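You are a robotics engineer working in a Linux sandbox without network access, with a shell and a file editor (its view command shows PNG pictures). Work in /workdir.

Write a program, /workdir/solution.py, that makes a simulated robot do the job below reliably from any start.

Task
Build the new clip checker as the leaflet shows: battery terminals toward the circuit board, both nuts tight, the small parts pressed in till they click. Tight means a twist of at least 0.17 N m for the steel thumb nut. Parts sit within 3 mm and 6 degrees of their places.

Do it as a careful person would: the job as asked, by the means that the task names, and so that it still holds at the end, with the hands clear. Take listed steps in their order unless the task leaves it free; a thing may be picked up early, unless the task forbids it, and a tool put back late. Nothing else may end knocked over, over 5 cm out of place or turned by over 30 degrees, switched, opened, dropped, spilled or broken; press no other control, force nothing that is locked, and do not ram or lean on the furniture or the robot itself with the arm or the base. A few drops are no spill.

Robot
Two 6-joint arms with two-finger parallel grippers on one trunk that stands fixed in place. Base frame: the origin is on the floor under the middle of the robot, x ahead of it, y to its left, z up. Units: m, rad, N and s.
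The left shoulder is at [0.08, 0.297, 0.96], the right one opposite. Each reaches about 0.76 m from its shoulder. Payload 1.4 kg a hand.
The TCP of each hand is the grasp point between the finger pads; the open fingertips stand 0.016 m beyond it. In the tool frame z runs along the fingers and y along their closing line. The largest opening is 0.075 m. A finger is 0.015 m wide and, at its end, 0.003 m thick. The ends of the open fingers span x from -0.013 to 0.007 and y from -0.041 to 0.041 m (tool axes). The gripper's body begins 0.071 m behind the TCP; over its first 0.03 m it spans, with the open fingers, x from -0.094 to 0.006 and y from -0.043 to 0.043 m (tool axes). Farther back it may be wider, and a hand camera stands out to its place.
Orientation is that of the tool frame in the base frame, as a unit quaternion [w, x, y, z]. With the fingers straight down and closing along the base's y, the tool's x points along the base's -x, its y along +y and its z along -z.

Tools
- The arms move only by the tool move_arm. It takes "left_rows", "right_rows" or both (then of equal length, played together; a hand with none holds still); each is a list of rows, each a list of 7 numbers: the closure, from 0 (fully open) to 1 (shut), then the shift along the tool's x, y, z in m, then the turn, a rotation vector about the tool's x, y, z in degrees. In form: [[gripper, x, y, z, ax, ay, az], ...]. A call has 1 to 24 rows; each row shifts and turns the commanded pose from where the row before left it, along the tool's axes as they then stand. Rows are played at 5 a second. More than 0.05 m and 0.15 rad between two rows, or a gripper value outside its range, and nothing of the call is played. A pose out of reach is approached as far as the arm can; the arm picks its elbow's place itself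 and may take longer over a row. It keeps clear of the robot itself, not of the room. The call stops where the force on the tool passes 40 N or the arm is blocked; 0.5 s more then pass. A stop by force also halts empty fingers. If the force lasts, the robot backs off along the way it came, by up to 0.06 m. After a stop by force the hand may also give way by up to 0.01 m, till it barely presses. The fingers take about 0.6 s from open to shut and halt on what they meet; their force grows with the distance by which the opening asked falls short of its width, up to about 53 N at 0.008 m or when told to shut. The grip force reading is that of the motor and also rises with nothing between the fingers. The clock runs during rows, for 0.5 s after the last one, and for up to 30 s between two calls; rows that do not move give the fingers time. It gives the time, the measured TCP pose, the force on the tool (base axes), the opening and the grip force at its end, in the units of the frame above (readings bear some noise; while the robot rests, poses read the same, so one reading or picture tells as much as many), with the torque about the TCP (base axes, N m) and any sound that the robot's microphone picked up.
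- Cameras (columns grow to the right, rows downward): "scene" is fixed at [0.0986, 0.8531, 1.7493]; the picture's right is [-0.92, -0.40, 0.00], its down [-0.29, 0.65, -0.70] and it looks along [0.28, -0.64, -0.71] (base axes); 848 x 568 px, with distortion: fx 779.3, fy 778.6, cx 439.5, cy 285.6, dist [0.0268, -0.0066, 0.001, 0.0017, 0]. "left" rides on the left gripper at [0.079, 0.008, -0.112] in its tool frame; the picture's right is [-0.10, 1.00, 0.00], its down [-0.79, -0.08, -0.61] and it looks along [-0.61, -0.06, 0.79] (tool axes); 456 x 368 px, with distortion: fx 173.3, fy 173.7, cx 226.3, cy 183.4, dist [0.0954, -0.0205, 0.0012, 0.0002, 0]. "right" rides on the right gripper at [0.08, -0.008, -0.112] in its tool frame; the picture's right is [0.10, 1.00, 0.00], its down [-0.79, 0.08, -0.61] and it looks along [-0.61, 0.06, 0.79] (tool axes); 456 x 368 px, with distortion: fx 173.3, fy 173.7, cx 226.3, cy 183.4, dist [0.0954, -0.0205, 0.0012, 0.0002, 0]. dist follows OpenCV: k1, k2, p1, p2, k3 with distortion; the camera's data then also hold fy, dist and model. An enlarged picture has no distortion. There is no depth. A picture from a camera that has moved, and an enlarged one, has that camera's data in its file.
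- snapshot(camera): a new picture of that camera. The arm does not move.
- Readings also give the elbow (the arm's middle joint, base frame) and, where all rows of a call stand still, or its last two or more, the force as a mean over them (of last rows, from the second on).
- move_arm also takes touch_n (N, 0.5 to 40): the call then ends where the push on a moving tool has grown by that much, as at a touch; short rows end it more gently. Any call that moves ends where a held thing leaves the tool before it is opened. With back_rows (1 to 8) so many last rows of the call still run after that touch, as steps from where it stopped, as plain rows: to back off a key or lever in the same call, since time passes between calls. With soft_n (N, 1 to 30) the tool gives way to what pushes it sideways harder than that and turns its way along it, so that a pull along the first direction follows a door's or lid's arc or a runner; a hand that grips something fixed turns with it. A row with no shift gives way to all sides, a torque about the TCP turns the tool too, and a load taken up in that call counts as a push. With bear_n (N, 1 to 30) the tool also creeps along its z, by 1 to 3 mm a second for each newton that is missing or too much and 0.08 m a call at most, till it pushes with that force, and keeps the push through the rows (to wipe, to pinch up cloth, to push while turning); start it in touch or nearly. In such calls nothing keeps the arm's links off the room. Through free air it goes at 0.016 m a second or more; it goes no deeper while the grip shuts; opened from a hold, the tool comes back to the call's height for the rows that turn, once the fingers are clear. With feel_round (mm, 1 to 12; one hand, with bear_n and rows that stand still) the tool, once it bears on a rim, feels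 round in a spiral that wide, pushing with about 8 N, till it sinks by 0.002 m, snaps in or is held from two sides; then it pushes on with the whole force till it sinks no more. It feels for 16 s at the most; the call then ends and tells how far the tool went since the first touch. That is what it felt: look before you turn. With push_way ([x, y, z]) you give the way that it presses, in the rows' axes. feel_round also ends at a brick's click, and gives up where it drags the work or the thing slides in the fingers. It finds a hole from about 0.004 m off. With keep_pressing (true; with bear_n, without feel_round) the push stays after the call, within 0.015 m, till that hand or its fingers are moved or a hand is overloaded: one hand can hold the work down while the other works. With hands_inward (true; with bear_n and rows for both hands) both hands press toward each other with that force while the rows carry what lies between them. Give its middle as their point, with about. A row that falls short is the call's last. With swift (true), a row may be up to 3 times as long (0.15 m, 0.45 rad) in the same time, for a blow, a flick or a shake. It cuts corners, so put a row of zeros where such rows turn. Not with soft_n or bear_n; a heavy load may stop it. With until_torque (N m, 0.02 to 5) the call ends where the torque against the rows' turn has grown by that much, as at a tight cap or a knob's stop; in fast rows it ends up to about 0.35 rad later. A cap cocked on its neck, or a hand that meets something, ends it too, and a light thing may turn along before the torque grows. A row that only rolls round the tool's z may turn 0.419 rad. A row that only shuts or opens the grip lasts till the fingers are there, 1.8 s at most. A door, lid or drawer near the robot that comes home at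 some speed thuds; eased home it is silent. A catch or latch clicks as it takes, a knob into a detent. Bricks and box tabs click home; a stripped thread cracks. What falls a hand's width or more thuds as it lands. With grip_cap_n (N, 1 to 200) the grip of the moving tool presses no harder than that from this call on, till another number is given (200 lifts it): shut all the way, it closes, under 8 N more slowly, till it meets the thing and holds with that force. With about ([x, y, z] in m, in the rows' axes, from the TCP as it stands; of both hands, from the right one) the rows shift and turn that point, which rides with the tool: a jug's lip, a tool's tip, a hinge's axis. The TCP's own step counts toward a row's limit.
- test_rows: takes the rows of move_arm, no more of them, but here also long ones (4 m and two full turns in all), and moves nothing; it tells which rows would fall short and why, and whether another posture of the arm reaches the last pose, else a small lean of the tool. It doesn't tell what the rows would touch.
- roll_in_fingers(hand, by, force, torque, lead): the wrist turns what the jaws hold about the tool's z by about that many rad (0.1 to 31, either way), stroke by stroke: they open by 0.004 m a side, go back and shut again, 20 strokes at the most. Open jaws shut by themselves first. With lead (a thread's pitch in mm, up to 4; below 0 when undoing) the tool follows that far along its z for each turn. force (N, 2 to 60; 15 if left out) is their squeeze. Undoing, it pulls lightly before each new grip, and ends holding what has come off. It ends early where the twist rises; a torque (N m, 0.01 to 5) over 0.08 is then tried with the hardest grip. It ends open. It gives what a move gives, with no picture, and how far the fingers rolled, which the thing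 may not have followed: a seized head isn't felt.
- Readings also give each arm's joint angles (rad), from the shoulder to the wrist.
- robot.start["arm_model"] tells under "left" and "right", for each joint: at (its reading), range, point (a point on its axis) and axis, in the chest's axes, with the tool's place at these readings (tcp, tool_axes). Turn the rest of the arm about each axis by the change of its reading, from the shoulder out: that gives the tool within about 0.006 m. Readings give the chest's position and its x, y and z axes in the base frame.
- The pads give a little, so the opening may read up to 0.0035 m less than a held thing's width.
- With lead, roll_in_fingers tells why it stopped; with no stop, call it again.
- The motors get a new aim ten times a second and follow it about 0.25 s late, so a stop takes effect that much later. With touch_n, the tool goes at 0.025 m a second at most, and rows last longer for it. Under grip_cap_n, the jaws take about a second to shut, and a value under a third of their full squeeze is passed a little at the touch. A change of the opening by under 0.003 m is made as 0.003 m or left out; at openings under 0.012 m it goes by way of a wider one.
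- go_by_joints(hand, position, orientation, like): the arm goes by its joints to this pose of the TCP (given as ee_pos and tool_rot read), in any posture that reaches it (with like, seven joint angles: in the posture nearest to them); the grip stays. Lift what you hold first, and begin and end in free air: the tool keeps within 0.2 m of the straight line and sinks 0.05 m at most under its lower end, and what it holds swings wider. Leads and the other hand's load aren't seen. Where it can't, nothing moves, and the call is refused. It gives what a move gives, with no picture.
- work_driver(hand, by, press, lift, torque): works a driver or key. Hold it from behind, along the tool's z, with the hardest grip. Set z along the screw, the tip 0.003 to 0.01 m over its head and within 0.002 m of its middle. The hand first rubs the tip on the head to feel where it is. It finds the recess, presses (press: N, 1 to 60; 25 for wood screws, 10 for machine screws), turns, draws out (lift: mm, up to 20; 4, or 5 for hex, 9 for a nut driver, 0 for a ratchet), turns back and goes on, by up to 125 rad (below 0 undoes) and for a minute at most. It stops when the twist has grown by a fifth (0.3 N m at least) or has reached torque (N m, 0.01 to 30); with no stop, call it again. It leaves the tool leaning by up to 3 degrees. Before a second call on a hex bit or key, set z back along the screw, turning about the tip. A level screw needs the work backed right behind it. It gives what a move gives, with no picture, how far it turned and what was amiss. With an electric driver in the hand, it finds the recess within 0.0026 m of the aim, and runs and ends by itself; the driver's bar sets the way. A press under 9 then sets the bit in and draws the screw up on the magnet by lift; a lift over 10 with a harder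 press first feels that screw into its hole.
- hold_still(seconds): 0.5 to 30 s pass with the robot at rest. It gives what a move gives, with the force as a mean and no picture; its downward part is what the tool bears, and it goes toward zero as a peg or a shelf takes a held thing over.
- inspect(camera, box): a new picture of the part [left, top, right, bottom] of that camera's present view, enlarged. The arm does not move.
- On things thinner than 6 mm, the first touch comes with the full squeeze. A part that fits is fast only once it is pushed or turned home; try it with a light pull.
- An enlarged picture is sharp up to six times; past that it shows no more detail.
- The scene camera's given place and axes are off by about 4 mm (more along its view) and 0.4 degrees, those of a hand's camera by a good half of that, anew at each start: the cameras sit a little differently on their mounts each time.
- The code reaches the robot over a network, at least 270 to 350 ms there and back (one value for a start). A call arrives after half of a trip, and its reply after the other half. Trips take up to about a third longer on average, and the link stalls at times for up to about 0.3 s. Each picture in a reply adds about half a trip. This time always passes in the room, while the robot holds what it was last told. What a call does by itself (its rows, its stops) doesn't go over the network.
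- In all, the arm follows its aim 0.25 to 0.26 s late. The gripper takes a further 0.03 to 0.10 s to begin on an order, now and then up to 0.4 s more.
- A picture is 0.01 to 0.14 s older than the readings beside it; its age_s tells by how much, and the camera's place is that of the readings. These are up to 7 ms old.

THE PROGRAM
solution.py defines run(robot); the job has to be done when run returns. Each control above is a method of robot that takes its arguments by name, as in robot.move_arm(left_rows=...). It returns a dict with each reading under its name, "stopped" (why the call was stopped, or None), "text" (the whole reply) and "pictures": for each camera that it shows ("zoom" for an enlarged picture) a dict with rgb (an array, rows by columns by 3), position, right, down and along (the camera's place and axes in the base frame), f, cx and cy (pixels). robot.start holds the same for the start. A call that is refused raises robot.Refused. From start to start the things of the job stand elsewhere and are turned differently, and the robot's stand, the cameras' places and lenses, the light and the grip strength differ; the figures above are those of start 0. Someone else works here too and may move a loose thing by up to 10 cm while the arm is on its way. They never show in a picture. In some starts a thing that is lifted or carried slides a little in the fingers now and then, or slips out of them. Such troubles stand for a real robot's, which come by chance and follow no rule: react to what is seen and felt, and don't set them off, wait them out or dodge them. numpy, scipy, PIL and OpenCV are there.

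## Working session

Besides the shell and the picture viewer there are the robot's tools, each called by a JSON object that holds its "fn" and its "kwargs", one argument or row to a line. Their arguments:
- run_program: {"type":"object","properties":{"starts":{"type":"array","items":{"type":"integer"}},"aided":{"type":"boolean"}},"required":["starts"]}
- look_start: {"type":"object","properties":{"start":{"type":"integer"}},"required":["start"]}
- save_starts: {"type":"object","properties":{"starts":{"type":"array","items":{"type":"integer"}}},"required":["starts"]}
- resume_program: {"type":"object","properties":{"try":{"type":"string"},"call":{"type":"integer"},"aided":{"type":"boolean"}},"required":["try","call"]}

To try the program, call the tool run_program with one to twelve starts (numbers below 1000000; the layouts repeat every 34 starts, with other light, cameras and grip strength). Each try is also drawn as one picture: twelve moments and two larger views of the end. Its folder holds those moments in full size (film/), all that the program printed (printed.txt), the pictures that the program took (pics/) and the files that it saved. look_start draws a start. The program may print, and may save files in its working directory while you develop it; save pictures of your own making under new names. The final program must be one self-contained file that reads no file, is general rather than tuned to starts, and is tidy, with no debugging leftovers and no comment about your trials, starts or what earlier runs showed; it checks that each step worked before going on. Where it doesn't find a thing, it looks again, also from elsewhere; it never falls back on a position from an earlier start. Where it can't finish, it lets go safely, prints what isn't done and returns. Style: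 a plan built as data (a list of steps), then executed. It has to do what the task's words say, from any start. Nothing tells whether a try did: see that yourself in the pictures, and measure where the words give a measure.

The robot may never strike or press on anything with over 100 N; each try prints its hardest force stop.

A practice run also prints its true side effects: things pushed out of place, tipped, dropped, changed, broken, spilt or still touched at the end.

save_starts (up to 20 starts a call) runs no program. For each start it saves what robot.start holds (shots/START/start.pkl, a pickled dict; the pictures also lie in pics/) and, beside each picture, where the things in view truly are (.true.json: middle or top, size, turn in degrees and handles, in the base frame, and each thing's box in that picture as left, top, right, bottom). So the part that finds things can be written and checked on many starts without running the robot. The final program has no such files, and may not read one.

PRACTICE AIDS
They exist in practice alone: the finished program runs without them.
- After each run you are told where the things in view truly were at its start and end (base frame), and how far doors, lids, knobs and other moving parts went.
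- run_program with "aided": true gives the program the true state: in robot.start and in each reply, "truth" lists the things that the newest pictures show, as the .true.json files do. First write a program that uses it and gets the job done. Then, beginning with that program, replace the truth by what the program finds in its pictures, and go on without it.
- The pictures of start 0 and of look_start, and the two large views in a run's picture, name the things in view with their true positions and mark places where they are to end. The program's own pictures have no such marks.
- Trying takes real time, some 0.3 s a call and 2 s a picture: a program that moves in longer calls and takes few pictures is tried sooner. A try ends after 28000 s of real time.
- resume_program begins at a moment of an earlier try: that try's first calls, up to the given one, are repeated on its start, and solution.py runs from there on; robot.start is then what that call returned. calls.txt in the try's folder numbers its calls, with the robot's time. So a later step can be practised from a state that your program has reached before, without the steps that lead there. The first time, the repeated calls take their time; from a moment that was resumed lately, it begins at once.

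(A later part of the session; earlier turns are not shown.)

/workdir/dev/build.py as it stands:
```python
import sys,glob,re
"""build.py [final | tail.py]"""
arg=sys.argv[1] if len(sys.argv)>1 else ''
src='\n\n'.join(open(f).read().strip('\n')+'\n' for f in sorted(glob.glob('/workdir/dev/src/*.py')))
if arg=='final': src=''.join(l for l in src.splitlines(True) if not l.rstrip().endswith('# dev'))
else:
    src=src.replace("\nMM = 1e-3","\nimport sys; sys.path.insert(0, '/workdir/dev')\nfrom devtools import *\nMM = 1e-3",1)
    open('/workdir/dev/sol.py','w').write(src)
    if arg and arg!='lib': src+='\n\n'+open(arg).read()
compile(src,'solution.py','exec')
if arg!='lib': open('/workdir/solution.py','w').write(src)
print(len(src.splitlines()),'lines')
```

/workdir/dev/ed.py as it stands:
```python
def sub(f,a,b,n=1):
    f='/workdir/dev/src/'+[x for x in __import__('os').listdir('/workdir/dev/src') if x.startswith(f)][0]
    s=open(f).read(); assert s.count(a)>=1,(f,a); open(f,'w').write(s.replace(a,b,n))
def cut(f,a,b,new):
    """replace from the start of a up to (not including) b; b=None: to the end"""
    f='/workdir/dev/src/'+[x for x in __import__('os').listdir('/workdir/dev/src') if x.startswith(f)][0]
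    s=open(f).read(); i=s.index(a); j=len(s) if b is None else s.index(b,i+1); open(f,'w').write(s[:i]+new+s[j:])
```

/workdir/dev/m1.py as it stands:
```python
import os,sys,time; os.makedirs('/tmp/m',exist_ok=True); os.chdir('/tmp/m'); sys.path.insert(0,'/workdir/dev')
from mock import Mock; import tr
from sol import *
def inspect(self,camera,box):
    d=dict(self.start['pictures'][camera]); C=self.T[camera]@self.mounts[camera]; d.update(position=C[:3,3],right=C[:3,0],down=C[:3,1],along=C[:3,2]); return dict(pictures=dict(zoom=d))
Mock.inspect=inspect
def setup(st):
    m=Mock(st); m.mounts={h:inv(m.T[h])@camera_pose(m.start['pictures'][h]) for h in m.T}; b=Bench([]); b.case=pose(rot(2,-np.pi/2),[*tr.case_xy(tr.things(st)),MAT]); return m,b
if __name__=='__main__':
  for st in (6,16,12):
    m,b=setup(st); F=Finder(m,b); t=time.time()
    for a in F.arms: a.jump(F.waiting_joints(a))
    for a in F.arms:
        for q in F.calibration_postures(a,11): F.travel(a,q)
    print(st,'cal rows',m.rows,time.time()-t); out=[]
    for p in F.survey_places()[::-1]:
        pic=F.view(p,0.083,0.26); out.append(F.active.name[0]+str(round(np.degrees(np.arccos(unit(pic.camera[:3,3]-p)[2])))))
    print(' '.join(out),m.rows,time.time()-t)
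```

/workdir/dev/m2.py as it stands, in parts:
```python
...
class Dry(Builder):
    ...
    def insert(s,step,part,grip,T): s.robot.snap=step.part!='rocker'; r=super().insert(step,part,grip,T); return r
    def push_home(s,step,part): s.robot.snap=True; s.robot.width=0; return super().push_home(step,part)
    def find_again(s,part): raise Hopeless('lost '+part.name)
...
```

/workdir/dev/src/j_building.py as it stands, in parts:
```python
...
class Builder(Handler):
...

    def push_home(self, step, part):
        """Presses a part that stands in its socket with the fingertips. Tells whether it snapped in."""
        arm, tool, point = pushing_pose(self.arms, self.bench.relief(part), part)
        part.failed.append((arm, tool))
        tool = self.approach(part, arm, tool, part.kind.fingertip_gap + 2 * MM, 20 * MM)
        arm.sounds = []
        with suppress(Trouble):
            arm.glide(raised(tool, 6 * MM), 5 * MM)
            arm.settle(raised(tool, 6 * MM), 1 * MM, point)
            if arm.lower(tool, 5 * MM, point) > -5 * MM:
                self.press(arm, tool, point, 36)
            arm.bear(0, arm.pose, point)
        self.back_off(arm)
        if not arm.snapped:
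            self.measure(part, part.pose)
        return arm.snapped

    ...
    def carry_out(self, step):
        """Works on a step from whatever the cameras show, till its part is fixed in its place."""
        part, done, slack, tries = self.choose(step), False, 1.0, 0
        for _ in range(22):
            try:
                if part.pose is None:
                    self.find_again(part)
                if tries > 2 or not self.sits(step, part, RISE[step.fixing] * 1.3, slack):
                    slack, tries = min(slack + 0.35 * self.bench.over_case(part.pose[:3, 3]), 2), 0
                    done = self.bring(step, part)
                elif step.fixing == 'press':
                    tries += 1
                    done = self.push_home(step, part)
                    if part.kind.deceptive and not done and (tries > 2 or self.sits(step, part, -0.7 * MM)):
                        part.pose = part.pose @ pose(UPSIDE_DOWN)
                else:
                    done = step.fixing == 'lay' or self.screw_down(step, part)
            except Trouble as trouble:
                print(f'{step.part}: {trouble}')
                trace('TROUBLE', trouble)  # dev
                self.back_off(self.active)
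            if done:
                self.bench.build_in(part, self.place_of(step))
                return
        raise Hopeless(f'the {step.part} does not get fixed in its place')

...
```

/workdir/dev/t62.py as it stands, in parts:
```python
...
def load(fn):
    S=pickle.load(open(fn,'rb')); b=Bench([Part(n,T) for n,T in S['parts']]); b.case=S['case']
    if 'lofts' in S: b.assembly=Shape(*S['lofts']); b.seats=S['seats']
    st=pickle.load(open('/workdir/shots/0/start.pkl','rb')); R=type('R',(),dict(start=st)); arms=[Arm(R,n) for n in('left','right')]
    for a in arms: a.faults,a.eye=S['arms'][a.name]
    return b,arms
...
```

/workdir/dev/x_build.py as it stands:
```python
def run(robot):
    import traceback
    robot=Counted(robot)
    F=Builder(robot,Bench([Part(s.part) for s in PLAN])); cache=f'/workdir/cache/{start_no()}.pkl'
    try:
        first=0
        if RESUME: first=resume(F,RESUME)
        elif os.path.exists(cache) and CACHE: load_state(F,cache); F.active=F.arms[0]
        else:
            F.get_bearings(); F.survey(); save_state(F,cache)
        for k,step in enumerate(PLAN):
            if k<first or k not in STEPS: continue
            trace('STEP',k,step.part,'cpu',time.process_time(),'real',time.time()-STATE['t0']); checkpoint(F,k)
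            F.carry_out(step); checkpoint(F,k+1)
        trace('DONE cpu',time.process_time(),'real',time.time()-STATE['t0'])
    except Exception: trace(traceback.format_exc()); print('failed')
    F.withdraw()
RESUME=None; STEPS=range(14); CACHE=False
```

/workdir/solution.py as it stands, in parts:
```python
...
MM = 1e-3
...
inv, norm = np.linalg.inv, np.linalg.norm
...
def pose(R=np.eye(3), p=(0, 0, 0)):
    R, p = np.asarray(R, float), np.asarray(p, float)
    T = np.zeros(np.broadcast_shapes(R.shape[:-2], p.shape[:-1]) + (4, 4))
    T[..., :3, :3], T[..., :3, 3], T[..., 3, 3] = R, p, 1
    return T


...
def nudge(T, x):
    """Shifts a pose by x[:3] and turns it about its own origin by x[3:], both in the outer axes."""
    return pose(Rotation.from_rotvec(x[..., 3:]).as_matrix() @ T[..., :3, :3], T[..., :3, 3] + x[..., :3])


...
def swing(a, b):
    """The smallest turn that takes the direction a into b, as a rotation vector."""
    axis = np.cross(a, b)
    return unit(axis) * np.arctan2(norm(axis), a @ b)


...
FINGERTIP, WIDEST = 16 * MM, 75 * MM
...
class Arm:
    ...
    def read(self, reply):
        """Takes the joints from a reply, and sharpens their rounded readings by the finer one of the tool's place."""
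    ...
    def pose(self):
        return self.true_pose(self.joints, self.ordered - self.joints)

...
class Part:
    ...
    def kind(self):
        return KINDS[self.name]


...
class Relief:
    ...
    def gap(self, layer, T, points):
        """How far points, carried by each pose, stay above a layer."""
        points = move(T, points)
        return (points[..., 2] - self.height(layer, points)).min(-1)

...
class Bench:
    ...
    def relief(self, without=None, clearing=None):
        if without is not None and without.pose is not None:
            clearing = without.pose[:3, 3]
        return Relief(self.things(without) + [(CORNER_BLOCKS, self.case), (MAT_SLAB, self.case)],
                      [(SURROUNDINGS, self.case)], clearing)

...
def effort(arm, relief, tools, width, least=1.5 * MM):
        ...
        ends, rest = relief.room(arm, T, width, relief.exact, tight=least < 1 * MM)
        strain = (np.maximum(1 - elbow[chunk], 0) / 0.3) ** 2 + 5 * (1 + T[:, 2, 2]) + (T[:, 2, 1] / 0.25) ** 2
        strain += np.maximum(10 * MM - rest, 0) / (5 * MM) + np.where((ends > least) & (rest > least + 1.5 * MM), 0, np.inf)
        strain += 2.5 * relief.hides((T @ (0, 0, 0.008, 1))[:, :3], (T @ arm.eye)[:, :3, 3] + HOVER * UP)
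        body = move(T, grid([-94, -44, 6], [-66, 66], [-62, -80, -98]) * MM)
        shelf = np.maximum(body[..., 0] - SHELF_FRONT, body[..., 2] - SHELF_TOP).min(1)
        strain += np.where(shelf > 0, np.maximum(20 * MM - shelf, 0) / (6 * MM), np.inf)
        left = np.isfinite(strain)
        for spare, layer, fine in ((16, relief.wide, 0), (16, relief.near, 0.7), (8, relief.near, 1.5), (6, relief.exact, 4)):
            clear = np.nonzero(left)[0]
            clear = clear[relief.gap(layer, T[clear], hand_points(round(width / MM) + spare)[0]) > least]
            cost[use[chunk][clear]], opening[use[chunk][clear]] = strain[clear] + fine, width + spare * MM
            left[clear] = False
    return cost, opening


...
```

{"fn": "run_program", "kwargs": {
  "starts": [5,3,9]
}}

```text
start 5: the program ran to its end; ended at 161 s after 68 calls; force stops 0; side effects: none; picture: runs/034_start5/film.png
truly, at the start (base frame, m): ballast block middle [0.562, -0.166, 0.758], turned 145.0 degrees; block battery middle [0.465, -0.181, 0.758], turned 137.0 degrees; circuit board middle [0.679, -0.107, 0.757], turned -96.0 degrees; checker panel middle [0.572, 0.213, 0.757], turned 0.0 degrees; plug-in relay middle [0.341, -0.24, 0.749], turned 156.0 degrees; buzzer middle [0.486, -0.079, 0.758], turned -139.0 degrees; test nest middle [0.412, -0.052, 0.761], turned 100.0 degrees; rocker unit middle [0.439, 0.262, 0.759], turned -66.0 degrees; test key top middle [0.427, 0.179, 0.758], turned -40.0 degrees; orange lamp lens middle [0.644, 0.02, 0.757], turned 82.0 degrees; green lamp lens middle [0.453, -0.128, 0.757], turned 81.0 degrees; red lamp lens middle [0.453, 0.0, 0.757], turned 74.0 degrees; steel thumb nut middle [0.363, 0.043, 0.757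], turned 40.0 degrees; steel thumb nut middle [0.384, -0.158, 0.757], turned 16.0 degrees; assembly board middle [0.512, 0.03, 0.751], turned -90.0 degrees; folded blue t-shirt middle [0.497, -0.349, 0.77], turned -89.0 degrees
truly, at the end (base frame, m): ballast block middle [0.562, -0.166, 0.758], turned 145.0 degrees; block battery middle [0.465, -0.181, 0.758], turned 137.0 degrees; circuit board middle [0.679, -0.107, 0.757], turned -96.0 degrees; checker panel middle [0.572, 0.213, 0.757], turned 0.0 degrees; plug-in relay middle [0.341, -0.24, 0.749], turned 156.0 degrees; buzzer middle [0.486, -0.079, 0.758], turned -138.0 degrees; test nest middle [0.412, -0.052, 0.761], turned 100.0 degrees; rocker unit middle [0.439, 0.262, 0.759], turned -66.0 degrees; test key top middle [0.427, 0.179, 0.758], turned -40.0 degrees; orange lamp lens middle [0.655, 0.055, 0.757], turned -106.0 degrees; green lamp lens middle [0.453, -0.128, 0.757], turned 81.0 degrees; red lamp lens middle [0.453, 0.0, 0.757], turned 74.0 degrees; steel thumb nut middle [0.363, 0.043, 0.757], turned 40.0 degrees; steel thumb nut middle [0.384, -0.158, 0.757], turned 17.0 degrees; assembly board middle [0.512, 0.03, 0.751], turned -90.0 degrees; folded blue t-shirt middle [0.497, -0.349, 0.77], turned -89.0 degrees
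truly, parts that move: sample box lid flap turns from 90 (shut) to 0 (open) degrees: 0 at the start, 0 to 0 on the way, 0 at the end

start 3: the program ran to its end; ended at 82 s after 30 calls; force stops 0; side effects: none; picture: runs/034_start3/film.png
truly, at the start (base frame, m): ballast block middle [0.584, -0.191, 0.748], turned 53.0 degrees; block battery middle [0.47, -0.045, 0.758], turned -98.0 degrees; circuit board middle [0.258, 0.04, 0.759], turned -75.0 degrees; checker panel middle [0.472, 0.263, 0.757], turned 0.0 degrees; plug-in relay middle [0.242, -0.16, 0.749], turned -114.0 degrees; buzzer middle [0.551, 0.171, 0.758], turned 106.0 degrees; test nest middle [0.312, -0.089, 0.761], turned 41.0 degrees; rocker unit middle [0.356, 0.046, 0.759], turned -65.0 degrees; test key top middle [0.425, -0.068, 0.758], turned 110.0 degrees; orange lamp lens middle [0.289, -0.162, 0.757], turned -86.0 degrees; green lamp lens middle [0.584, -0.071, 0.747], turned -29.0 degrees; red lamp lens middle [0.368, 0.143, 0.757], turned 85.0 degrees; steel thumb nut middle [0.245, 0.293, 0.747], turned -64.0 degrees; steel thumb nut middle [0.358, 0.241, 0.757], turned 16.0 degrees; assembly board middle [0.412, 0.08, 0.751], turned -90.0 degrees; checker case middle [0.457, 0.08, 0.777], turned -90.0 degrees
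truly, at the end (base frame, m): ballast block middle [0.584, -0.191, 0.748], turned 53.0 degrees; block battery middle [0.47, -0.045, 0.758], turned -98.0 degrees; circuit board middle [0.258, 0.04, 0.759], turned -75.0 degrees; checker panel middle [0.472, 0.263, 0.757], turned 0.0 degrees; plug-in relay middle [0.242, -0.16, 0.749], turned -114.0 degrees; buzzer middle [0.551, 0.171, 0.758], turned 106.0 degrees; test nest middle [0.312, -0.089, 0.761], turned 41.0 degrees; rocker unit middle [0.356, 0.046, 0.759], turned -65.0 degrees; test key top middle [0.425, -0.068, 0.758], turned 110.0 degrees; orange lamp lens middle [0.289, -0.162, 0.757], turned -86.0 degrees; green lamp lens middle [0.584, -0.071, 0.747], turned -29.0 degrees; red lamp lens middle [0.368, 0.143, 0.757], turned 85.0 degrees; steel thumb nut middle [0.245, 0.293, 0.747], turned -64.0 degrees; steel thumb nut middle [0.358, 0.241, 0.757], turned 16.0 degrees; assembly board middle [0.412, 0.08, 0.751], turned -90.0 degrees; checker case middle [0.457, 0.08, 0.777], turned -90.0 degrees
truly, parts that move: sample box right lid wing turns from 90 (shut) to 0 (open) degrees: 0 at the start, 0 to 0 on the way, 0 at the end

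start 9: the program ran to its end; ended at 91 s after 35 calls; force stops 0; side effects: none; picture: runs/034_start9/film.png
truly, at the start (base frame, m): ballast block middle [0.405, -0.092, 0.758], turned 124.0 degrees; block battery middle [0.517, 0.007, 0.758], turned -46.0 degrees; circuit board middle [0.634, -0.007, 0.756], turned 99.0 degrees; checker panel middle [0.566, 0.33, 0.757], turned -148.0 degrees; plug-in relay middle [0.401, 0.131, 0.759], turned 43.0 degrees; buzzer middle [0.611, 0.175, 0.758], turned 75.0 degrees; test nest middle [0.32, 0.107, 0.761], turned 26.0 degrees; rocker unit middle [0.284, -0.102, 0.749], turned -3.0 degrees; test key top middle [0.421, 0.376, 0.758], turned -31.0 degrees; orange lamp lens middle [0.61, 0.127, 0.757], turned -32.0 degrees; green lamp lens middle [0.556, -0.053, 0.757], turned 123.0 degrees; red lamp lens middle [0.393, 0.029, 0.757], turned 13.0 degrees; steel thumb nut middle [0.322, 0.349, 0.757], turned -155.0 degrees; steel thumb nut middle [0.407, 0.202, 0.757], turned -66.0 degrees; assembly board middle [0.462, 0.13, 0.751], turned -90.0 degrees; folded blue t-shirt middle [0.447, -0.249, 0.77], turned -89.0 degrees
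truly, at the end (base frame, m): ballast block middle [0.405, -0.092, 0.758], turned 124.0 degrees; block battery middle [0.517, 0.007, 0.758], turned -46.0 degrees; circuit board middle [0.634, -0.007, 0.756], turned 99.0 degrees; checker panel middle [0.566, 0.33, 0.757], turned -148.0 degrees; plug-in relay middle [0.401, 0.131, 0.759], turned 43.0 degrees; buzzer middle [0.611, 0.175, 0.758], turned 75.0 degrees; test nest middle [0.32, 0.107, 0.761], turned 26.0 degrees; rocker unit middle [0.284, -0.102, 0.749], turned -3.0 degrees; test key top middle [0.421, 0.376, 0.758], turned -31.0 degrees; orange lamp lens middle [0.61, 0.127, 0.757], turned -32.0 degrees; green lamp lens middle [0.556, -0.053, 0.757], turned 123.0 degrees; red lamp lens middle [0.389, 0.073, 0.757], turned 18.0 degrees; steel thumb nut middle [0.322, 0.349, 0.757], turned -155.0 degrees; steel thumb nut middle [0.407, 0.202, 0.757], turned -66.0 degrees; assembly board middle [0.462, 0.13, 0.751], turned -90.0 degrees; folded blue t-shirt middle [0.447, -0.249, 0.77], turned -89.0 degrees
truly, parts that move: sample box lid flap turns from 90 (shut) to 0 (open) degrees: 0 at the start, 0 to 0 on the way, 0 at the end
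```

```bash
cd /workdir/runs; for s in 5 3 9; do echo == $s; cut -c1-200 034_start$s/log.txt | tail -32; done
```

```text
== 5
[24s c7] fit1 case pics [1] share 0.47 len 424 at [555.6  28.4 748. ] tilt 0.6 moved [ 0.34 -0.53 -1.72 -0.47 -0.43 -0.77]
[31s c10]     shove [ 0.3  -1.33  0.48 -0.11 -0.14 -0.11] F [12.2 -3.5 -1.5]
[34s c11]     shove [-1.36 -0.41  0.22  0.05  0.09  0.16] F [-1.7  1.5  1.6]
[38s c13]     shove [-0.35 -0.33 -0.76 -0.05 -0.02 -0.22] F [-8.5  1.7  1.3]
[44s c17]     shove [-0.19 -1.46  1.38 -0.34 -0.27 -0.21] F [ 3.8 -2.6  0.4]
[51s c21]     shove [ 1.34  0.88  3.22 -0.07 -0.44 -0.02] F [ 1.3 -0.8  0.8]
[57s c25]     shove [ 0.05 -2.28  3.64 -0.36 -0.37 -0.21] F [10.3 -3.9  0.1]
[63s c29]     shove [ 2.33  0.48  3.95 -0.11 -0.45 -0.08] F [-7.4  2.6  2.7]
[70s c33]     shove [-1.4  -1.48  2.47  0.02  0.02 -0.28] F [ 9.5 -2.  -2.4]
[72s c34]     shove [-1.08 -0.04 -1.97  0.29  0.1   0.02] F [-2.5  0.5  0.7]
[78s c37]     shove [-0.73  0.36 -1.01 -0.17 -0.19 -0.16] F [ 5.5 -1.2 -1.5]
[80s c38]     shove [-0.99 -0.45 -1.8   0.11  0.03 -0.32] F [-3.3  0.3  0.6]
[84s c39]     shove [-0.32 -0.14  0.08 -0.13 -0.11 -0.06] F [ 7.9 -2.1 -0.9]
[87s c41]     shove [-0.65 -0.65 -0.55  0.1   0.06 -0.24] F [-4.5  0.6  0.4]
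[90s c42]     shove [-1.15  0.17 -0.29  0.06  0.17 -0.17] F [-1.3  0.2  0.5]
[118s c56] lead orange lens 0.67 [652.7   53.38 755.34]
[139s c63] fit2 orange lens pics [7, 8] share 0.59 len 92 at [653.   53.1 759.6] tilt 91.1 lead orange lens ways [34.31 26.64] rivals {}
[139s c63] missing []
[139s c63] RESULT behind orange lens left cost 22.6758 way [ 20.07 134.38   0.  ] moved [10.79 35.08 -0.  ] axis [-0.99  0.15  0.  ] [-0.96  0.29 -0.  ]
[139s c63] RESULT grippable
== 3
[0s c2] RESULT (9, 1, 0) along=False no shove
[0s c2] RESULT (3, 0.8, 0) along=False no shove
[0s c2] RESULT (2, 0, 0) along=False no shove
[0s c2] RESULT (6, 1, 0) along=True no shove
[0s c2] RESULT (3, 0.3, 0) along=False no shove
[24s c6] fit1 sight orange lens pics [1] share 0.15 len 90 at [ 373.4 -171.5  769.5] tilt 90.0 moved [17.63 -9.74 12.78 -0.13 -0.   -2.53]
[24s c6] TROUBLE the orange lens is not where it was
[51s c19] lead orange lens 0.59 [ 283.96 -168.35  762.07]
[69s c26] fit2 orange lens pics [7, 8, 9] share 0.55 len 96 at [ 285.6 -167.7  759.8] tilt 90.3 lead orange lens ways [33.9  18.14] rivals {}
[69s c26] missing []
[69s c26] RESULT (2, 0, 0) along=True orange lens right cost 2.0906 way [29.89  2.62  0.  ] moved [-70.41  -6.22   0.01] axis [1.   0.09 0.  ] [ 1.    0.09 -0.  ]
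== 9
[0s c2] RESULT (9, 1, 0) along=False no shove
[0s c2] RESULT (3, 0.8, 0) along=False no shove
[0s c2] RESULT (2, 0, 0) along=False no shove
[24s c5] fit1 sight red lens pics [1] share 0.56 len 87 at [386.8  39.2 757.9] tilt 88.1 moved [ 0.77  0.51  1.23  1.94  0.2  -0.91]
[28s c6]     shove [ 0.47 -0.29 -0.22 -0.27 -0.17  0.1 ] F [-0.9  1.  -0.5]
[34s c10]     shove [ 0.08  0.41 -1.62  0.07  0.18  0.04] F [-5.1  5.5  1.4]
[38s c12]     shove [-1.12  0.1  -0.52 -0.18 -0.07 -0.01] F [-6.3  4.7  0.4]
[43s c15]     shove [ 0.6   0.66  0.48  0.1  -0.13 -0.01] F [ 0.3 -0.3 -0.7]
[47s c17]     shove [-0.83  0.89 -1.25  0.11  0.22  0.01] F [-7.2  5.5 -0.2]
[50s c18]     shove [-0.45  1.11 -1.43  0.04  0.05 -0.  ] F [ 2.  -1.3 -0.9]
[55s c21]     shove [-0.85 -0.14 -0.62  0.11 -0.02 -0.05] F [-0.1  0.4 -1.3]
[63s c26] lead red lens 0.70 [383.18  83.31 755.53]
[76s c31] fit2 red lens pics [3, 4] share 0.69 len 95 at [382.2  84.1 759.1] tilt 90.0 lead red lens ways [46.8  18.44] rivals {}
[76s c31] missing []
[76s c31] RESULT (6, 1, 0) along=True red lens left cost 2.0384 way [-11.63  49.53   0.  ] moved [-3.87 45.44  0.04] axis [-0.23  0.97  0.  ] [-0.32  0.95 -0.  ]
[76s c31] RESULT (3, 0.3, 0) along=False no shove
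[76s c31] RESULT (2, 0, 0) along=True no shove
```

```bash
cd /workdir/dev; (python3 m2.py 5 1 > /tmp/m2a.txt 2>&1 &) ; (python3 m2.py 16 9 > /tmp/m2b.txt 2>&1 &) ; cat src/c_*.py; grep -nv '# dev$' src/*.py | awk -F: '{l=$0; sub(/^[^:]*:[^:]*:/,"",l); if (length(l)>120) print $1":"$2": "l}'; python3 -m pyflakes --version
```

```text
# ---------------------------------------------------------------- Fitting shapes to pictures

def covered(points, faces):
    """Which points (camera axes) lie behind one of the faces."""
    quads, normals = (np.concatenate(part) for part in zip(*faces))
    ray, flat = points[:, :2] / points[:, 2:], quads[..., :2] / quads[..., 2:]
    low, high = flat.min(1), flat.max(1)
    i, j = np.nonzero((ray[:, :1] > low[:, 0]) & (ray[:, :1] < high[:, 0])
                      & (ray[:, 1:] > low[:, 1]) & (ray[:, 1:] < high[:, 1]))
    side, rel = np.roll(flat, -1, 1)[j] - flat[j], ray[i, None] - flat[j]
    inside = (side[..., 0] * rel[..., 1] - side[..., 1] * rel[..., 0] <= 1e-14).all(1)
    behind = np.sum(normals[j] * (points[i] - quads[j, 0]), 1) < -0.1 * MM
    return np.bincount(i[inside & behind], minlength=len(points)) > 0


class Picture:
    """An undistorted picture with its camera's pose and its colour gradients."""

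    def __init__(self, rgb, f, centre, camera, white):
        self.rgb, self.f, self.centre, self.white = rgb, f, np.array(centre, float), white
        self.size = np.array(rgb.shape[1::-1])
        tone = cv2.GaussianBlur(np.log(rgb.astype(np.float32) + 25), (0, 0), 0.9)
        self.gx, self.gy = (cv2.Sobel(tone, cv2.CV_32F, d, 1 - d, scale=1 / 8) for d in (1, 0))
        self.noise = max(float(np.median(np.sqrt(sum(self.products()[:2]))[::4, ::4])), 0.003)
        self.maps = {}
        self.stand(camera)

    def products(self):
        return [(a * b).sum(2) for a, b in ((self.gx, self.gx), (self.gy, self.gy), (self.gx, self.gy))]

    def stand(self, camera):
        self.camera, self.view, self.screens = camera, inv(camera), []

    def hide_behind(self, things):
        """Edges behind these shapes, each with its pose, are not looked for."""
        self.screens = [shape.front_faces(self.view @ T) for shape, T in things]

    def without(self, shape, T):
        """This picture with the edges of a known shape wiped out."""
        other, keep = copy.copy(self), np.ones(self.rgb.shape, np.float32)
        col, row = self.outline(shape, T, 1)[1].round().astype(int).T
        keep[row, col] = 0
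        keep = cv2.blur(cv2.erode(keep, np.ones((5, 5))), (3, 3))
        other.gx, other.gy, other.maps = self.gx * keep, self.gy * keep, {}
        return other

    def pixels(self, local):
        return local[..., :2] / local[..., 2:] * self.f + self.centre

    def project(self, points):
        return self.pixels(move(self.view, points))

    def scale(self, point):
        """Pixels per metre at a point."""
        return self.f / max(move(self.view, point)[2], 0.05)

    def on_level(self, pixel, z):
        ray = self.camera[:3, :3] @ np.r_[(pixel - self.centre) / self.f, 1]
        return self.camera[:3, 3] + ray * (z - self.camera[2, 3]) / ray[2]

    def shows(self, point, border):
        """Whether a point is in plain view, with a border (m) round it."""
        local, rim = move(self.view, point), border * self.scale(point)
        px = self.pixels(local)
        return (local[2] > 0 and (px > rim).all() and (px < self.size - rim).all()
                and not (self.screens and covered(local[None], self.screens)[0]))

    def colour(self, points, percentile=50):
        """The colour within the outline of these points."""
        mask = np.zeros(self.rgb.shape[:2], np.uint8)
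        cv2.fillConvexPoly(mask, cv2.convexHull(self.project(points).astype(np.int32)), 1)
        return np.percentile(self.rgb[mask > 0], percentile, axis=0) if mask.any() else self.white

    @cached_property
    def spots(self):
        """Points over the bench where edges of several directions come together: things may lie there."""
        scale = self.scale(self.on_level(self.size / 2, MAT))
        xx, yy, xy = self.products()
        weight = (xx + yy) / (xx + yy + (3 * self.noise) ** 2) ** 2
        xx, yy, xy = (cv2.GaussianBlur(layer * weight, (0, 0), 5.5 * MM * scale) for layer in (xx, yy, xy))
        corner = ((xx + yy) / 2 - np.hypot((xx - yy) / 2, xy)) * scale
        rows, cols = np.nonzero((corner == cv2.dilate(corner, np.ones((13, 13)))) & (corner > 120))
        return [self.on_level(np.array(px), MAT + 5 * MM) for px in zip(cols, rows)]

    def outline(self, shape, T, spacing):
        """Points along the visible edges of a shape: in its own frame, as pixels, and their normals."""
        M = self.view @ T
        ends = move(M, shape.ends)
        front = np.einsum('eki,ei->ek', shape.sides @ M[:3, :3].T, ends[:, 0] + ends[:, 1]) < 0
        use = np.nonzero(np.where(shape.sharp, front[:, 0] | front[:, 1], front[:, 0] != front[:, 1])
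                         & (ends[:, :, 2].min(1) > 0.01))[0]
        flat = self.pixels(ends[use])
        along = flat[:, 1] - flat[:, 0]
        stops = np.r_[0, np.cumsum(np.minimum(norm(along, axis=1), 2000))]
        at = np.arange(spacing / 2, stops[-1], spacing)
        k = np.searchsorted(stops, at) - 1
        t = ((at - stops[k]) / (stops[k + 1] - stops[k]))[:, None]
        own = shape.ends[use[k], 0] * (1 - t) + shape.ends[use[k], 1] * t
        local = move(M, own)
        px = self.pixels(local)
        keep = np.nonzero(((px > 3) & (px < self.size - 4)).all(1))[0]
        keep = keep[~covered(local[keep], [shape.front_faces(M)] + self.screens)]
        return own[keep], px[keep], unit(along[k[keep]])[:, ::-1] * (1, -1)

    def strength(self, across, lengthwise):
        g = np.maximum(across - 0.7 * lengthwise, 0) ** 2
        return g / (g + (2.5 * self.noise) ** 2)

    def edges_near(self, px, normal, reach):
        """Offsets and strengths of the picture's edges along each normal."""
        steps = np.arange(-reach - 1, reach + 2)
        tangent = normal[:, ::-1] * (1, -1)
        gx = gy = 0
        for aside in (-1.5, 0, 1.5):
            at = (px[:, None] + steps[:, None] * normal[:, None] + aside * tangent[:, None]).astype(np.float32)
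            gx, gy = (g + cv2.remap(src, at, None, cv2.INTER_LINEAR) / 3 for g, src in ((gx, self.gx), (gy, self.gy)))
        nx, ny = normal.T[:, :, None, None].astype(np.float32)
        across, lengthwise = norm(gx * nx + gy * ny, axis=2), norm(gx * ny - gy * nx, axis=2)
        a, b, c = across[:, :-2], across[:, 1:-1], across[:, 2:]
        value = self.strength(b, lengthwise[:, 1:-1]) * ((b >= a) & (b > c)) * (0.6 + 0.4 * b / (b + 15 * self.noise))
        place = steps[1:-1] + np.clip((c - a) / np.maximum(4 * b - 2 * a - 2 * c, 1e-9), -0.5, 0.5)
        best = np.argsort(-value, 1)[:, :min(5, reach + 1)]
        return np.take_along_axis(place, best, 1), np.take_along_axis(value, best, 1)

    @cached_property
    def directed_edges(self):
        """Edge strength in each of eight directions, from 0 to 255."""
        xx, yy, xy = self.products()
        angle = np.arange(8, dtype=np.float32)[:, None, None] * np.pi / 8
        c, s = np.cos(angle), np.sin(angle)
        across = np.maximum(xx * c * c + 2 * xy * c * s + yy * s * s, 0)
        value = self.strength(np.sqrt(across), 2.2 * np.sqrt(np.maximum(xx + yy - across, 0)))
        return [(255 * cv2.blur(layer, (3, 3))).astype(np.uint8) for layer in value]

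    def slide(self, shape, T, reach, cell):
        """Slides a shape's outline by up to reach (m), in cells of so many pixels: the best worth and pose."""
        scale = self.scale(T[:3, 3])
        n = int(reach * scale / cell / 2) * 2 + 2
        if (cell, n) not in self.maps:
            maps = [cv2.blur(cv2.dilate(layer, np.ones((cell + 1 | 1,) * 2)), (cell | 1,) * 2)[::cell, ::cell]
                    for layer in self.directed_edges]
            maps = [m - 0.5 * cv2.blur(m, (15, 15)) - 0.15 for m in np.float32(maps) / 255]
            maps = np.pad(maps, ((0, 0), (n, n + 1), (n, n + 1)))
            self.maps = {(cell, n): np.lib.stride_tricks.sliding_window_view(maps, (2 * n + 1,) * 2, (1, 2))}
        spacing = max(cell * 1.5, shape.radius * scale / 16)
        _, px, normal = self.outline(shape, T, spacing)
        way = np.round(np.arctan2(normal[:, 1], normal[:, 0]) / np.pi * 8).astype(int) % 8
        col, row = np.round(px / cell).astype(int).T
        total = self.maps[cell, n][way, row, col].sum(0) * spacing / scale / MM
        row, col = np.unravel_index(np.argmax(total), total.shape)
        return total[row, col], pose(T[:3, :3], self.on_level(
            self.project(T[:3, 3]) + (np.array([col, row]) - n) * cell, T[2, 3]))


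@dataclass
class Fit:
    """A pose, the share of its visible edges that the pictures show, and the length of those edges in mm.

    slips tells by how many pixels each picture lies off, and strain how far the pose is from the expected one.
    """
    pose: np.ndarray
    share: float
    length: float
    slips: np.ndarray
    strain: float

    @property
    def worth(self):
        return (self.share - 0.2 - 0.006 * min(self.strain, 10)) * self.length


def refine(shape, T, pictures, spread, prior=None, reaches=(8, 4, 3), slack=0.01 * MM, axes=np.eye(3), slips=0.0):
    """Fits a shape's pose to the edges in pictures.

    spread is the prior's deviation along the given axes; slack is how far each camera's aim may be off.
    """
    prior = T if prior is None else prior
    scales = np.array([picture.scale(T[:3, 3]) for picture in pictures])
    both = np.kron(np.eye(2), axes)
    stiff = np.diag(np.r_[np.zeros(6), np.repeat((slack * scales) ** -2.0, 2)])
    stiff[:6, :6] = both @ np.diag(spread ** -2.0) @ both.T
    slips = slips + np.zeros((len(pictures), 2))

    def matches(reach):
        for k, picture in enumerate(pictures):
            spacing = max(2.5, min(shape.radius * scales[k], 300) / 36)
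            own, px, normal = picture.outline(shape, T, spacing)
            if len(own) > 5:
                yield k, spacing, own, px + slips[k], normal, *picture.edges_near(px + slips[k], normal, reach)

    for reach in reaches:
        found = list(matches(reach))
        for sigma, haste in zip(reach * np.array([0.5, 0.38, 0.29, 0.22]), (1.3, 1.3, 1.3, 1)):
            H, b = stiff.copy(), stiff @ np.r_[offset(T, prior), -slips.ravel()]
            for k, _, own, px, normal, places, values in found:
                lever = own @ T[:3, :3].T
                local = move(pictures[k].view, lever + T[:3, 3])
                g = np.c_[normal, -np.sum(normal * local[:, :2] / local[:, 2:], 1)] * pictures[k].f / local[:, 2:]
                g = g @ pictures[k].view[:3, :3]
                J = np.c_[g, np.cross(lever, g), np.zeros((len(g), slips.size))]
                J[:, 6 + 2 * k:8 + 2 * k] = normal
                miss = places - np.sum((pictures[k].pixels(local) + slips[k] - px) * normal, 1)[:, None]
                like = values * np.exp(-0.5 * (miss / sigma) ** 2)
                weight = like / (like.sum(1, keepdims=True) + 0.12) / (4 * sigma ** 2)
                H += J.T @ (J * weight.sum(1)[:, None])
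                b += J.T @ np.sum(weight * miss, 1)
            step = haste * np.linalg.solve(H, b)
            T, slips = nudge(T, step[:6]), slips + step[6:].reshape(-1, 2)
    seen = length = 0.0
    for k, spacing, own, _, _, places, values in matches(3):
        piece = spacing / scales[k] / MM / len(pictures)
        seen += (values * np.exp(-0.5 * (places / 1.1) ** 2)).max(1).sum() * piece
        length += len(own) * piece
    return Fit(T, seen / max(length, 1e-9), length, slips, offset(T, prior) @ stiff[:6, :6] @ offset(T, prior))


def best_of(fits):
    return max(fits, key=lambda fit: fit.worth)


def polish(shape, fit, pictures, spread, jolt, tries, prior=None, **options):
    """Fits again from jolted poses, to get out of a match with the wrong one of two near edges."""
    prior = fit.pose if prior is None else prior
    axes = np.kron(np.eye(2), options.get('axes', np.eye(3)))
    for x in np.random.default_rng(0).normal(size=(tries, 6)) * jolt:
        start = nudge(fit.pose, axes @ x)
        fit = best_of([fit, refine(shape, start, pictures, spread, prior, slips=fit.slips, **options)])
    return fit


def locate(shape, guesses, pictures, reach, spread, keep, **options):
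    """Slides each guessed pose over the pictures and refines the most promising ones. Gives the best fit."""
    first = pictures[0]
    cell = int(np.clip(round(first.scale(guesses[0][:3, 3]) * (0.7 * MM + shape.radius * 0.025)), 2, 5))
    leaders = sorted((first.slide(shape, T, reach, cell) for T in guesses), key=lambda slid: -slid[0])
    starts = []
    for worth, T in leaders[:keep * len(pictures)]:
        slips = [(0, 0)]
        for picture in pictures[1:]:
            more, there = picture.slide(shape, T, 6 * MM, cell)
            worth += more
            slips.append(picture.project(there[:3, 3]) - picture.project(T[:3, 3]))
        starts.append((worth, T, np.array(slips)))
    return best_of(refine(shape, T, pictures, spread, reaches=(2 * cell + 3, cell + 2, 3), slips=slips, **options)
                   for _, T, slips in sorted(starts, key=lambda start: -start[0])[:keep])
src/d_arm.py:251:         """Lowers the tool in small steps till it meets something, or is beyond T by so much. Gives its height over T."""
src/e_bench.py:72:         return nudge(pose(wanted[:3, :3], T[:3, 3]), np.r_[0, 0, 0, swing(wanted[:3, 2], T[:3, 2])]) if self.round else T
src/f_moving.py:40:             return np.min(gaps + ([relief.gap(relief.safe, tools @ load[1], load[0].kind.shape.bulk)] if load else []), 0)
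src/g_finding.py:110:         """The fit of the case to a picture, or None. The less of it shows, the nearer it has to be to the given pose."""
src/g_finding.py:188:                 if name in names and all(norm((fit.pose - T)[:2, 3]) > shape.high[:2].min() + 5 * MM for shape, T in others):
src/h_grips.py:34:                     found.append((pose(R, tip * MM - R[:, 2] * FINGERTIP), size[axis] * MM, 40 / area + (lever / 8) ** 2))
src/h_grips.py:60:         strain += np.maximum(10 * MM - rest, 0) / (5 * MM) + np.where((ends > least) & (rest > least + 1.5 * MM), 0, np.inf)
src/h_grips.py:66:         for spare, layer, fine in ((16, relief.wide, 0), (16, relief.near, 0.7), (8, relief.near, 1.5), (6, relief.exact, 4)):
python3.13: No module named pyflakes
```

```bash
cd /workdir/dev; cat > /tmp/e7.py <<'EOF'
from ed import *
sub('d_','"""Lowers the tool in small steps till it meets something, or is beyond T by so much. Gives its height over T."""','"""Lowers the tool in small steps till it meets something or is so far beyond T. Gives its height over T."""')
sub('e_','''        return nudge(pose(wanted[:3, :3], T[:3, 3]), np.r_[0, 0, 0, swing(wanted[:3, 2], T[:3, 2])]) if self.round else T''','''        if self.round:
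            return nudge(pose(wanted[:3, :3], T[:3, 3]), np.r_[0, 0, 0, swing(wanted[:3, 2], T[:3, 2])])
        return T''')
sub('f_','''            return np.min(gaps + ([relief.gap(relief.safe, tools @ load[1], load[0].kind.shape.bulk)] if load else []), 0)''','''            if load:
                gaps.append(relief.gap(relief.safe, tools @ load[1], load[0].kind.shape.bulk))
            return np.min(gaps, 0)''')
sub('g_','"""The fit of the case to a picture, or None. The less of it shows, the nearer it has to be to the given pose."""','"""The fit of the case to a picture, or None. The less of it shows, the nearer to the given pose it must be."""')
sub('g_','''                if name in names and all(norm((fit.pose - T)[:2, 3]) > shape.high[:2].min() + 5 * MM for shape, T in others):''','''                apart = all(norm((fit.pose - T)[:2, 3]) > shape.high[:2].min() + 5 * MM for shape, T in others)
                if name in names and apart:''')
sub('h_','''                    found.append((pose(R, tip * MM - R[:, 2] * FINGERTIP), size[axis] * MM, 40 / area + (lever / 8) ** 2))''','''                    flaw = 40 / area + (lever / 8) ** 2
                    found.append((pose(R, tip * MM - R[:, 2] * FINGERTIP), size[axis] * MM, flaw))''')
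sub('h_','''        strain += np.maximum(10 * MM - rest, 0) / (5 * MM) + np.where((ends > least) & (rest > least + 1.5 * MM), 0, np.inf)''','''        strain += np.where(np.minimum(ends, rest - 1.5 * MM) > least, np.maximum(10 * MM - rest, 0) / (5 * MM), np.inf)''')
sub('h_','''        for spare, layer, fine in ((16, relief.wide, 0), (16, relief.near, 0.7), (8, relief.near, 1.5), (6, relief.exact, 4)):''','''        for spare, layer, fine in ((16, relief.wide, 0), (16, relief.near, 0.7), (8, relief.near, 1.5),
                                   (6, relief.exact, 4)):''')
EOF
sleep 200; cat /tmp/m2a.txt /tmp/m2b.txt; PYTHONPATH=. python3 /tmp/e7.py; python3 build.py final; cat > unused.py <<'EOF'
import ast,re,collections
src=open('/workdir/solution.py').read(); t=ast.parse(src)
words=collections.Counter(re.findall(r'[A-Za-z_]\w*',src))
names=set()
for n in ast.walk(t):
    if isinstance(n,(ast.FunctionDef,ast.ClassDef)): names.add(n.name)
    if isinstance(n,ast.alias): names.add((n.asname or n.name).split('.')[0])
    if isinstance(n,ast.Attribute) and isinstance(n.ctx,ast.Store): names.add(n.attr)
for n in t.body:
    if isinstance(n,ast.Assign):
        names|={m.id for tg in n.targets for m in ast.walk(tg) if isinstance(m,ast.Name)}
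print('once:',[n for n in names if words[n]<2])
for f in ast.walk(t):
    if isinstance(f,ast.FunctionDef):
        st={m.id for m in ast.walk(f) if isinstance(m,ast.Name) and isinstance(m.ctx,ast.Store)}|{a.arg for a in f.args.args}
        ld={m.id for m in ast.walk(f) if isinstance(m,ast.Name) and isinstance(m.ctx,ast.Load)}
        if st-ld-{'_','self'}: print(f.name,st-ld-{'_','self'})
print('long',[i+1 for i,l in enumerate(src.splitlines()) if len(l)>120]); print('trace' in src)
EOF
python3 unused.py
```

```text
5 batter 139r 1s | ballas 164r 12s | circui 141r 6s | buzzer 143r 1s | relay 183r 1s | panel 174r 1s | nut 486r 3s | nut 539r 2s | key to 188r 1s | rocker 129r 1s | nest 134r 1s | red le 287r 7s | green  271r 7s | orange lens FAIL lost orange lens
1 batter 129r 1s | ballas 168r 1s | circui 377r 10s | buzzer 150r 2s | relay 141r 0s | panel 181r 1s | nut 326r 3s | nut 400r 3s | key to 150r 2s | rocker 134r 1s | nest 143r 1s | red le 406r 18s | green  461r 17s | orange 386r 6s
16 batter 126r 1s | ballas 118r 1s | circui 142r 1s | buzzer 124r 2s | relay 306r 27s | panel 174r 1s | nut 518r 16s | nut 394r 3s | key to 188r 2s | rocker 293r 11s | nest 142r 1s | red le 445r 19s | green  261r 10s | orange 497r 17s
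9 batter 139r 1s | ballas 123r 0s | circui 353r 7s | buzzer 117r 1s | relay 132r 0s | panel 122r 0s | nut 368r 3s | nut 379r 2s | key to 141r 1s | rocker 136r 1s | nest 130r 1s | red le 286r 9s | green  353r 8s | orange 446r 15s
2176 lines
once: ['run']
push_home {'step'}
long []
True
```

```bash
cd /workdir/dev; grep -n trace ../solution.py; sed -i 's/def push_home(self, step, part)/def push_home(self, part)/; s/self.push_home(step, part)/self.push_home(part)/' src/j_building.py; sed -i 's/def push_home(s,step,part)/def push_home(s,part)/; s/super().push_home(step,part)/super().push_home(part)/' m2.py; tail -1 x_build.py; python3 build.py x_build.py; cp -r src src_035; grep -n "SHOVE" /tmp/m/log5.txt
```

```text
835:        turns = sorted((R for R in turns if abs(abs(R) @ size - size).max() < 3.5 * MM), key=lambda R: -np.trace(R))
RESUME=None; STEPS=range(14); CACHE=False
2228 lines
649:[0s c0] SHOVE orange lens left cost 34.6474 lean 30.2409 way [ 16.98 113.74   0.  ]
```

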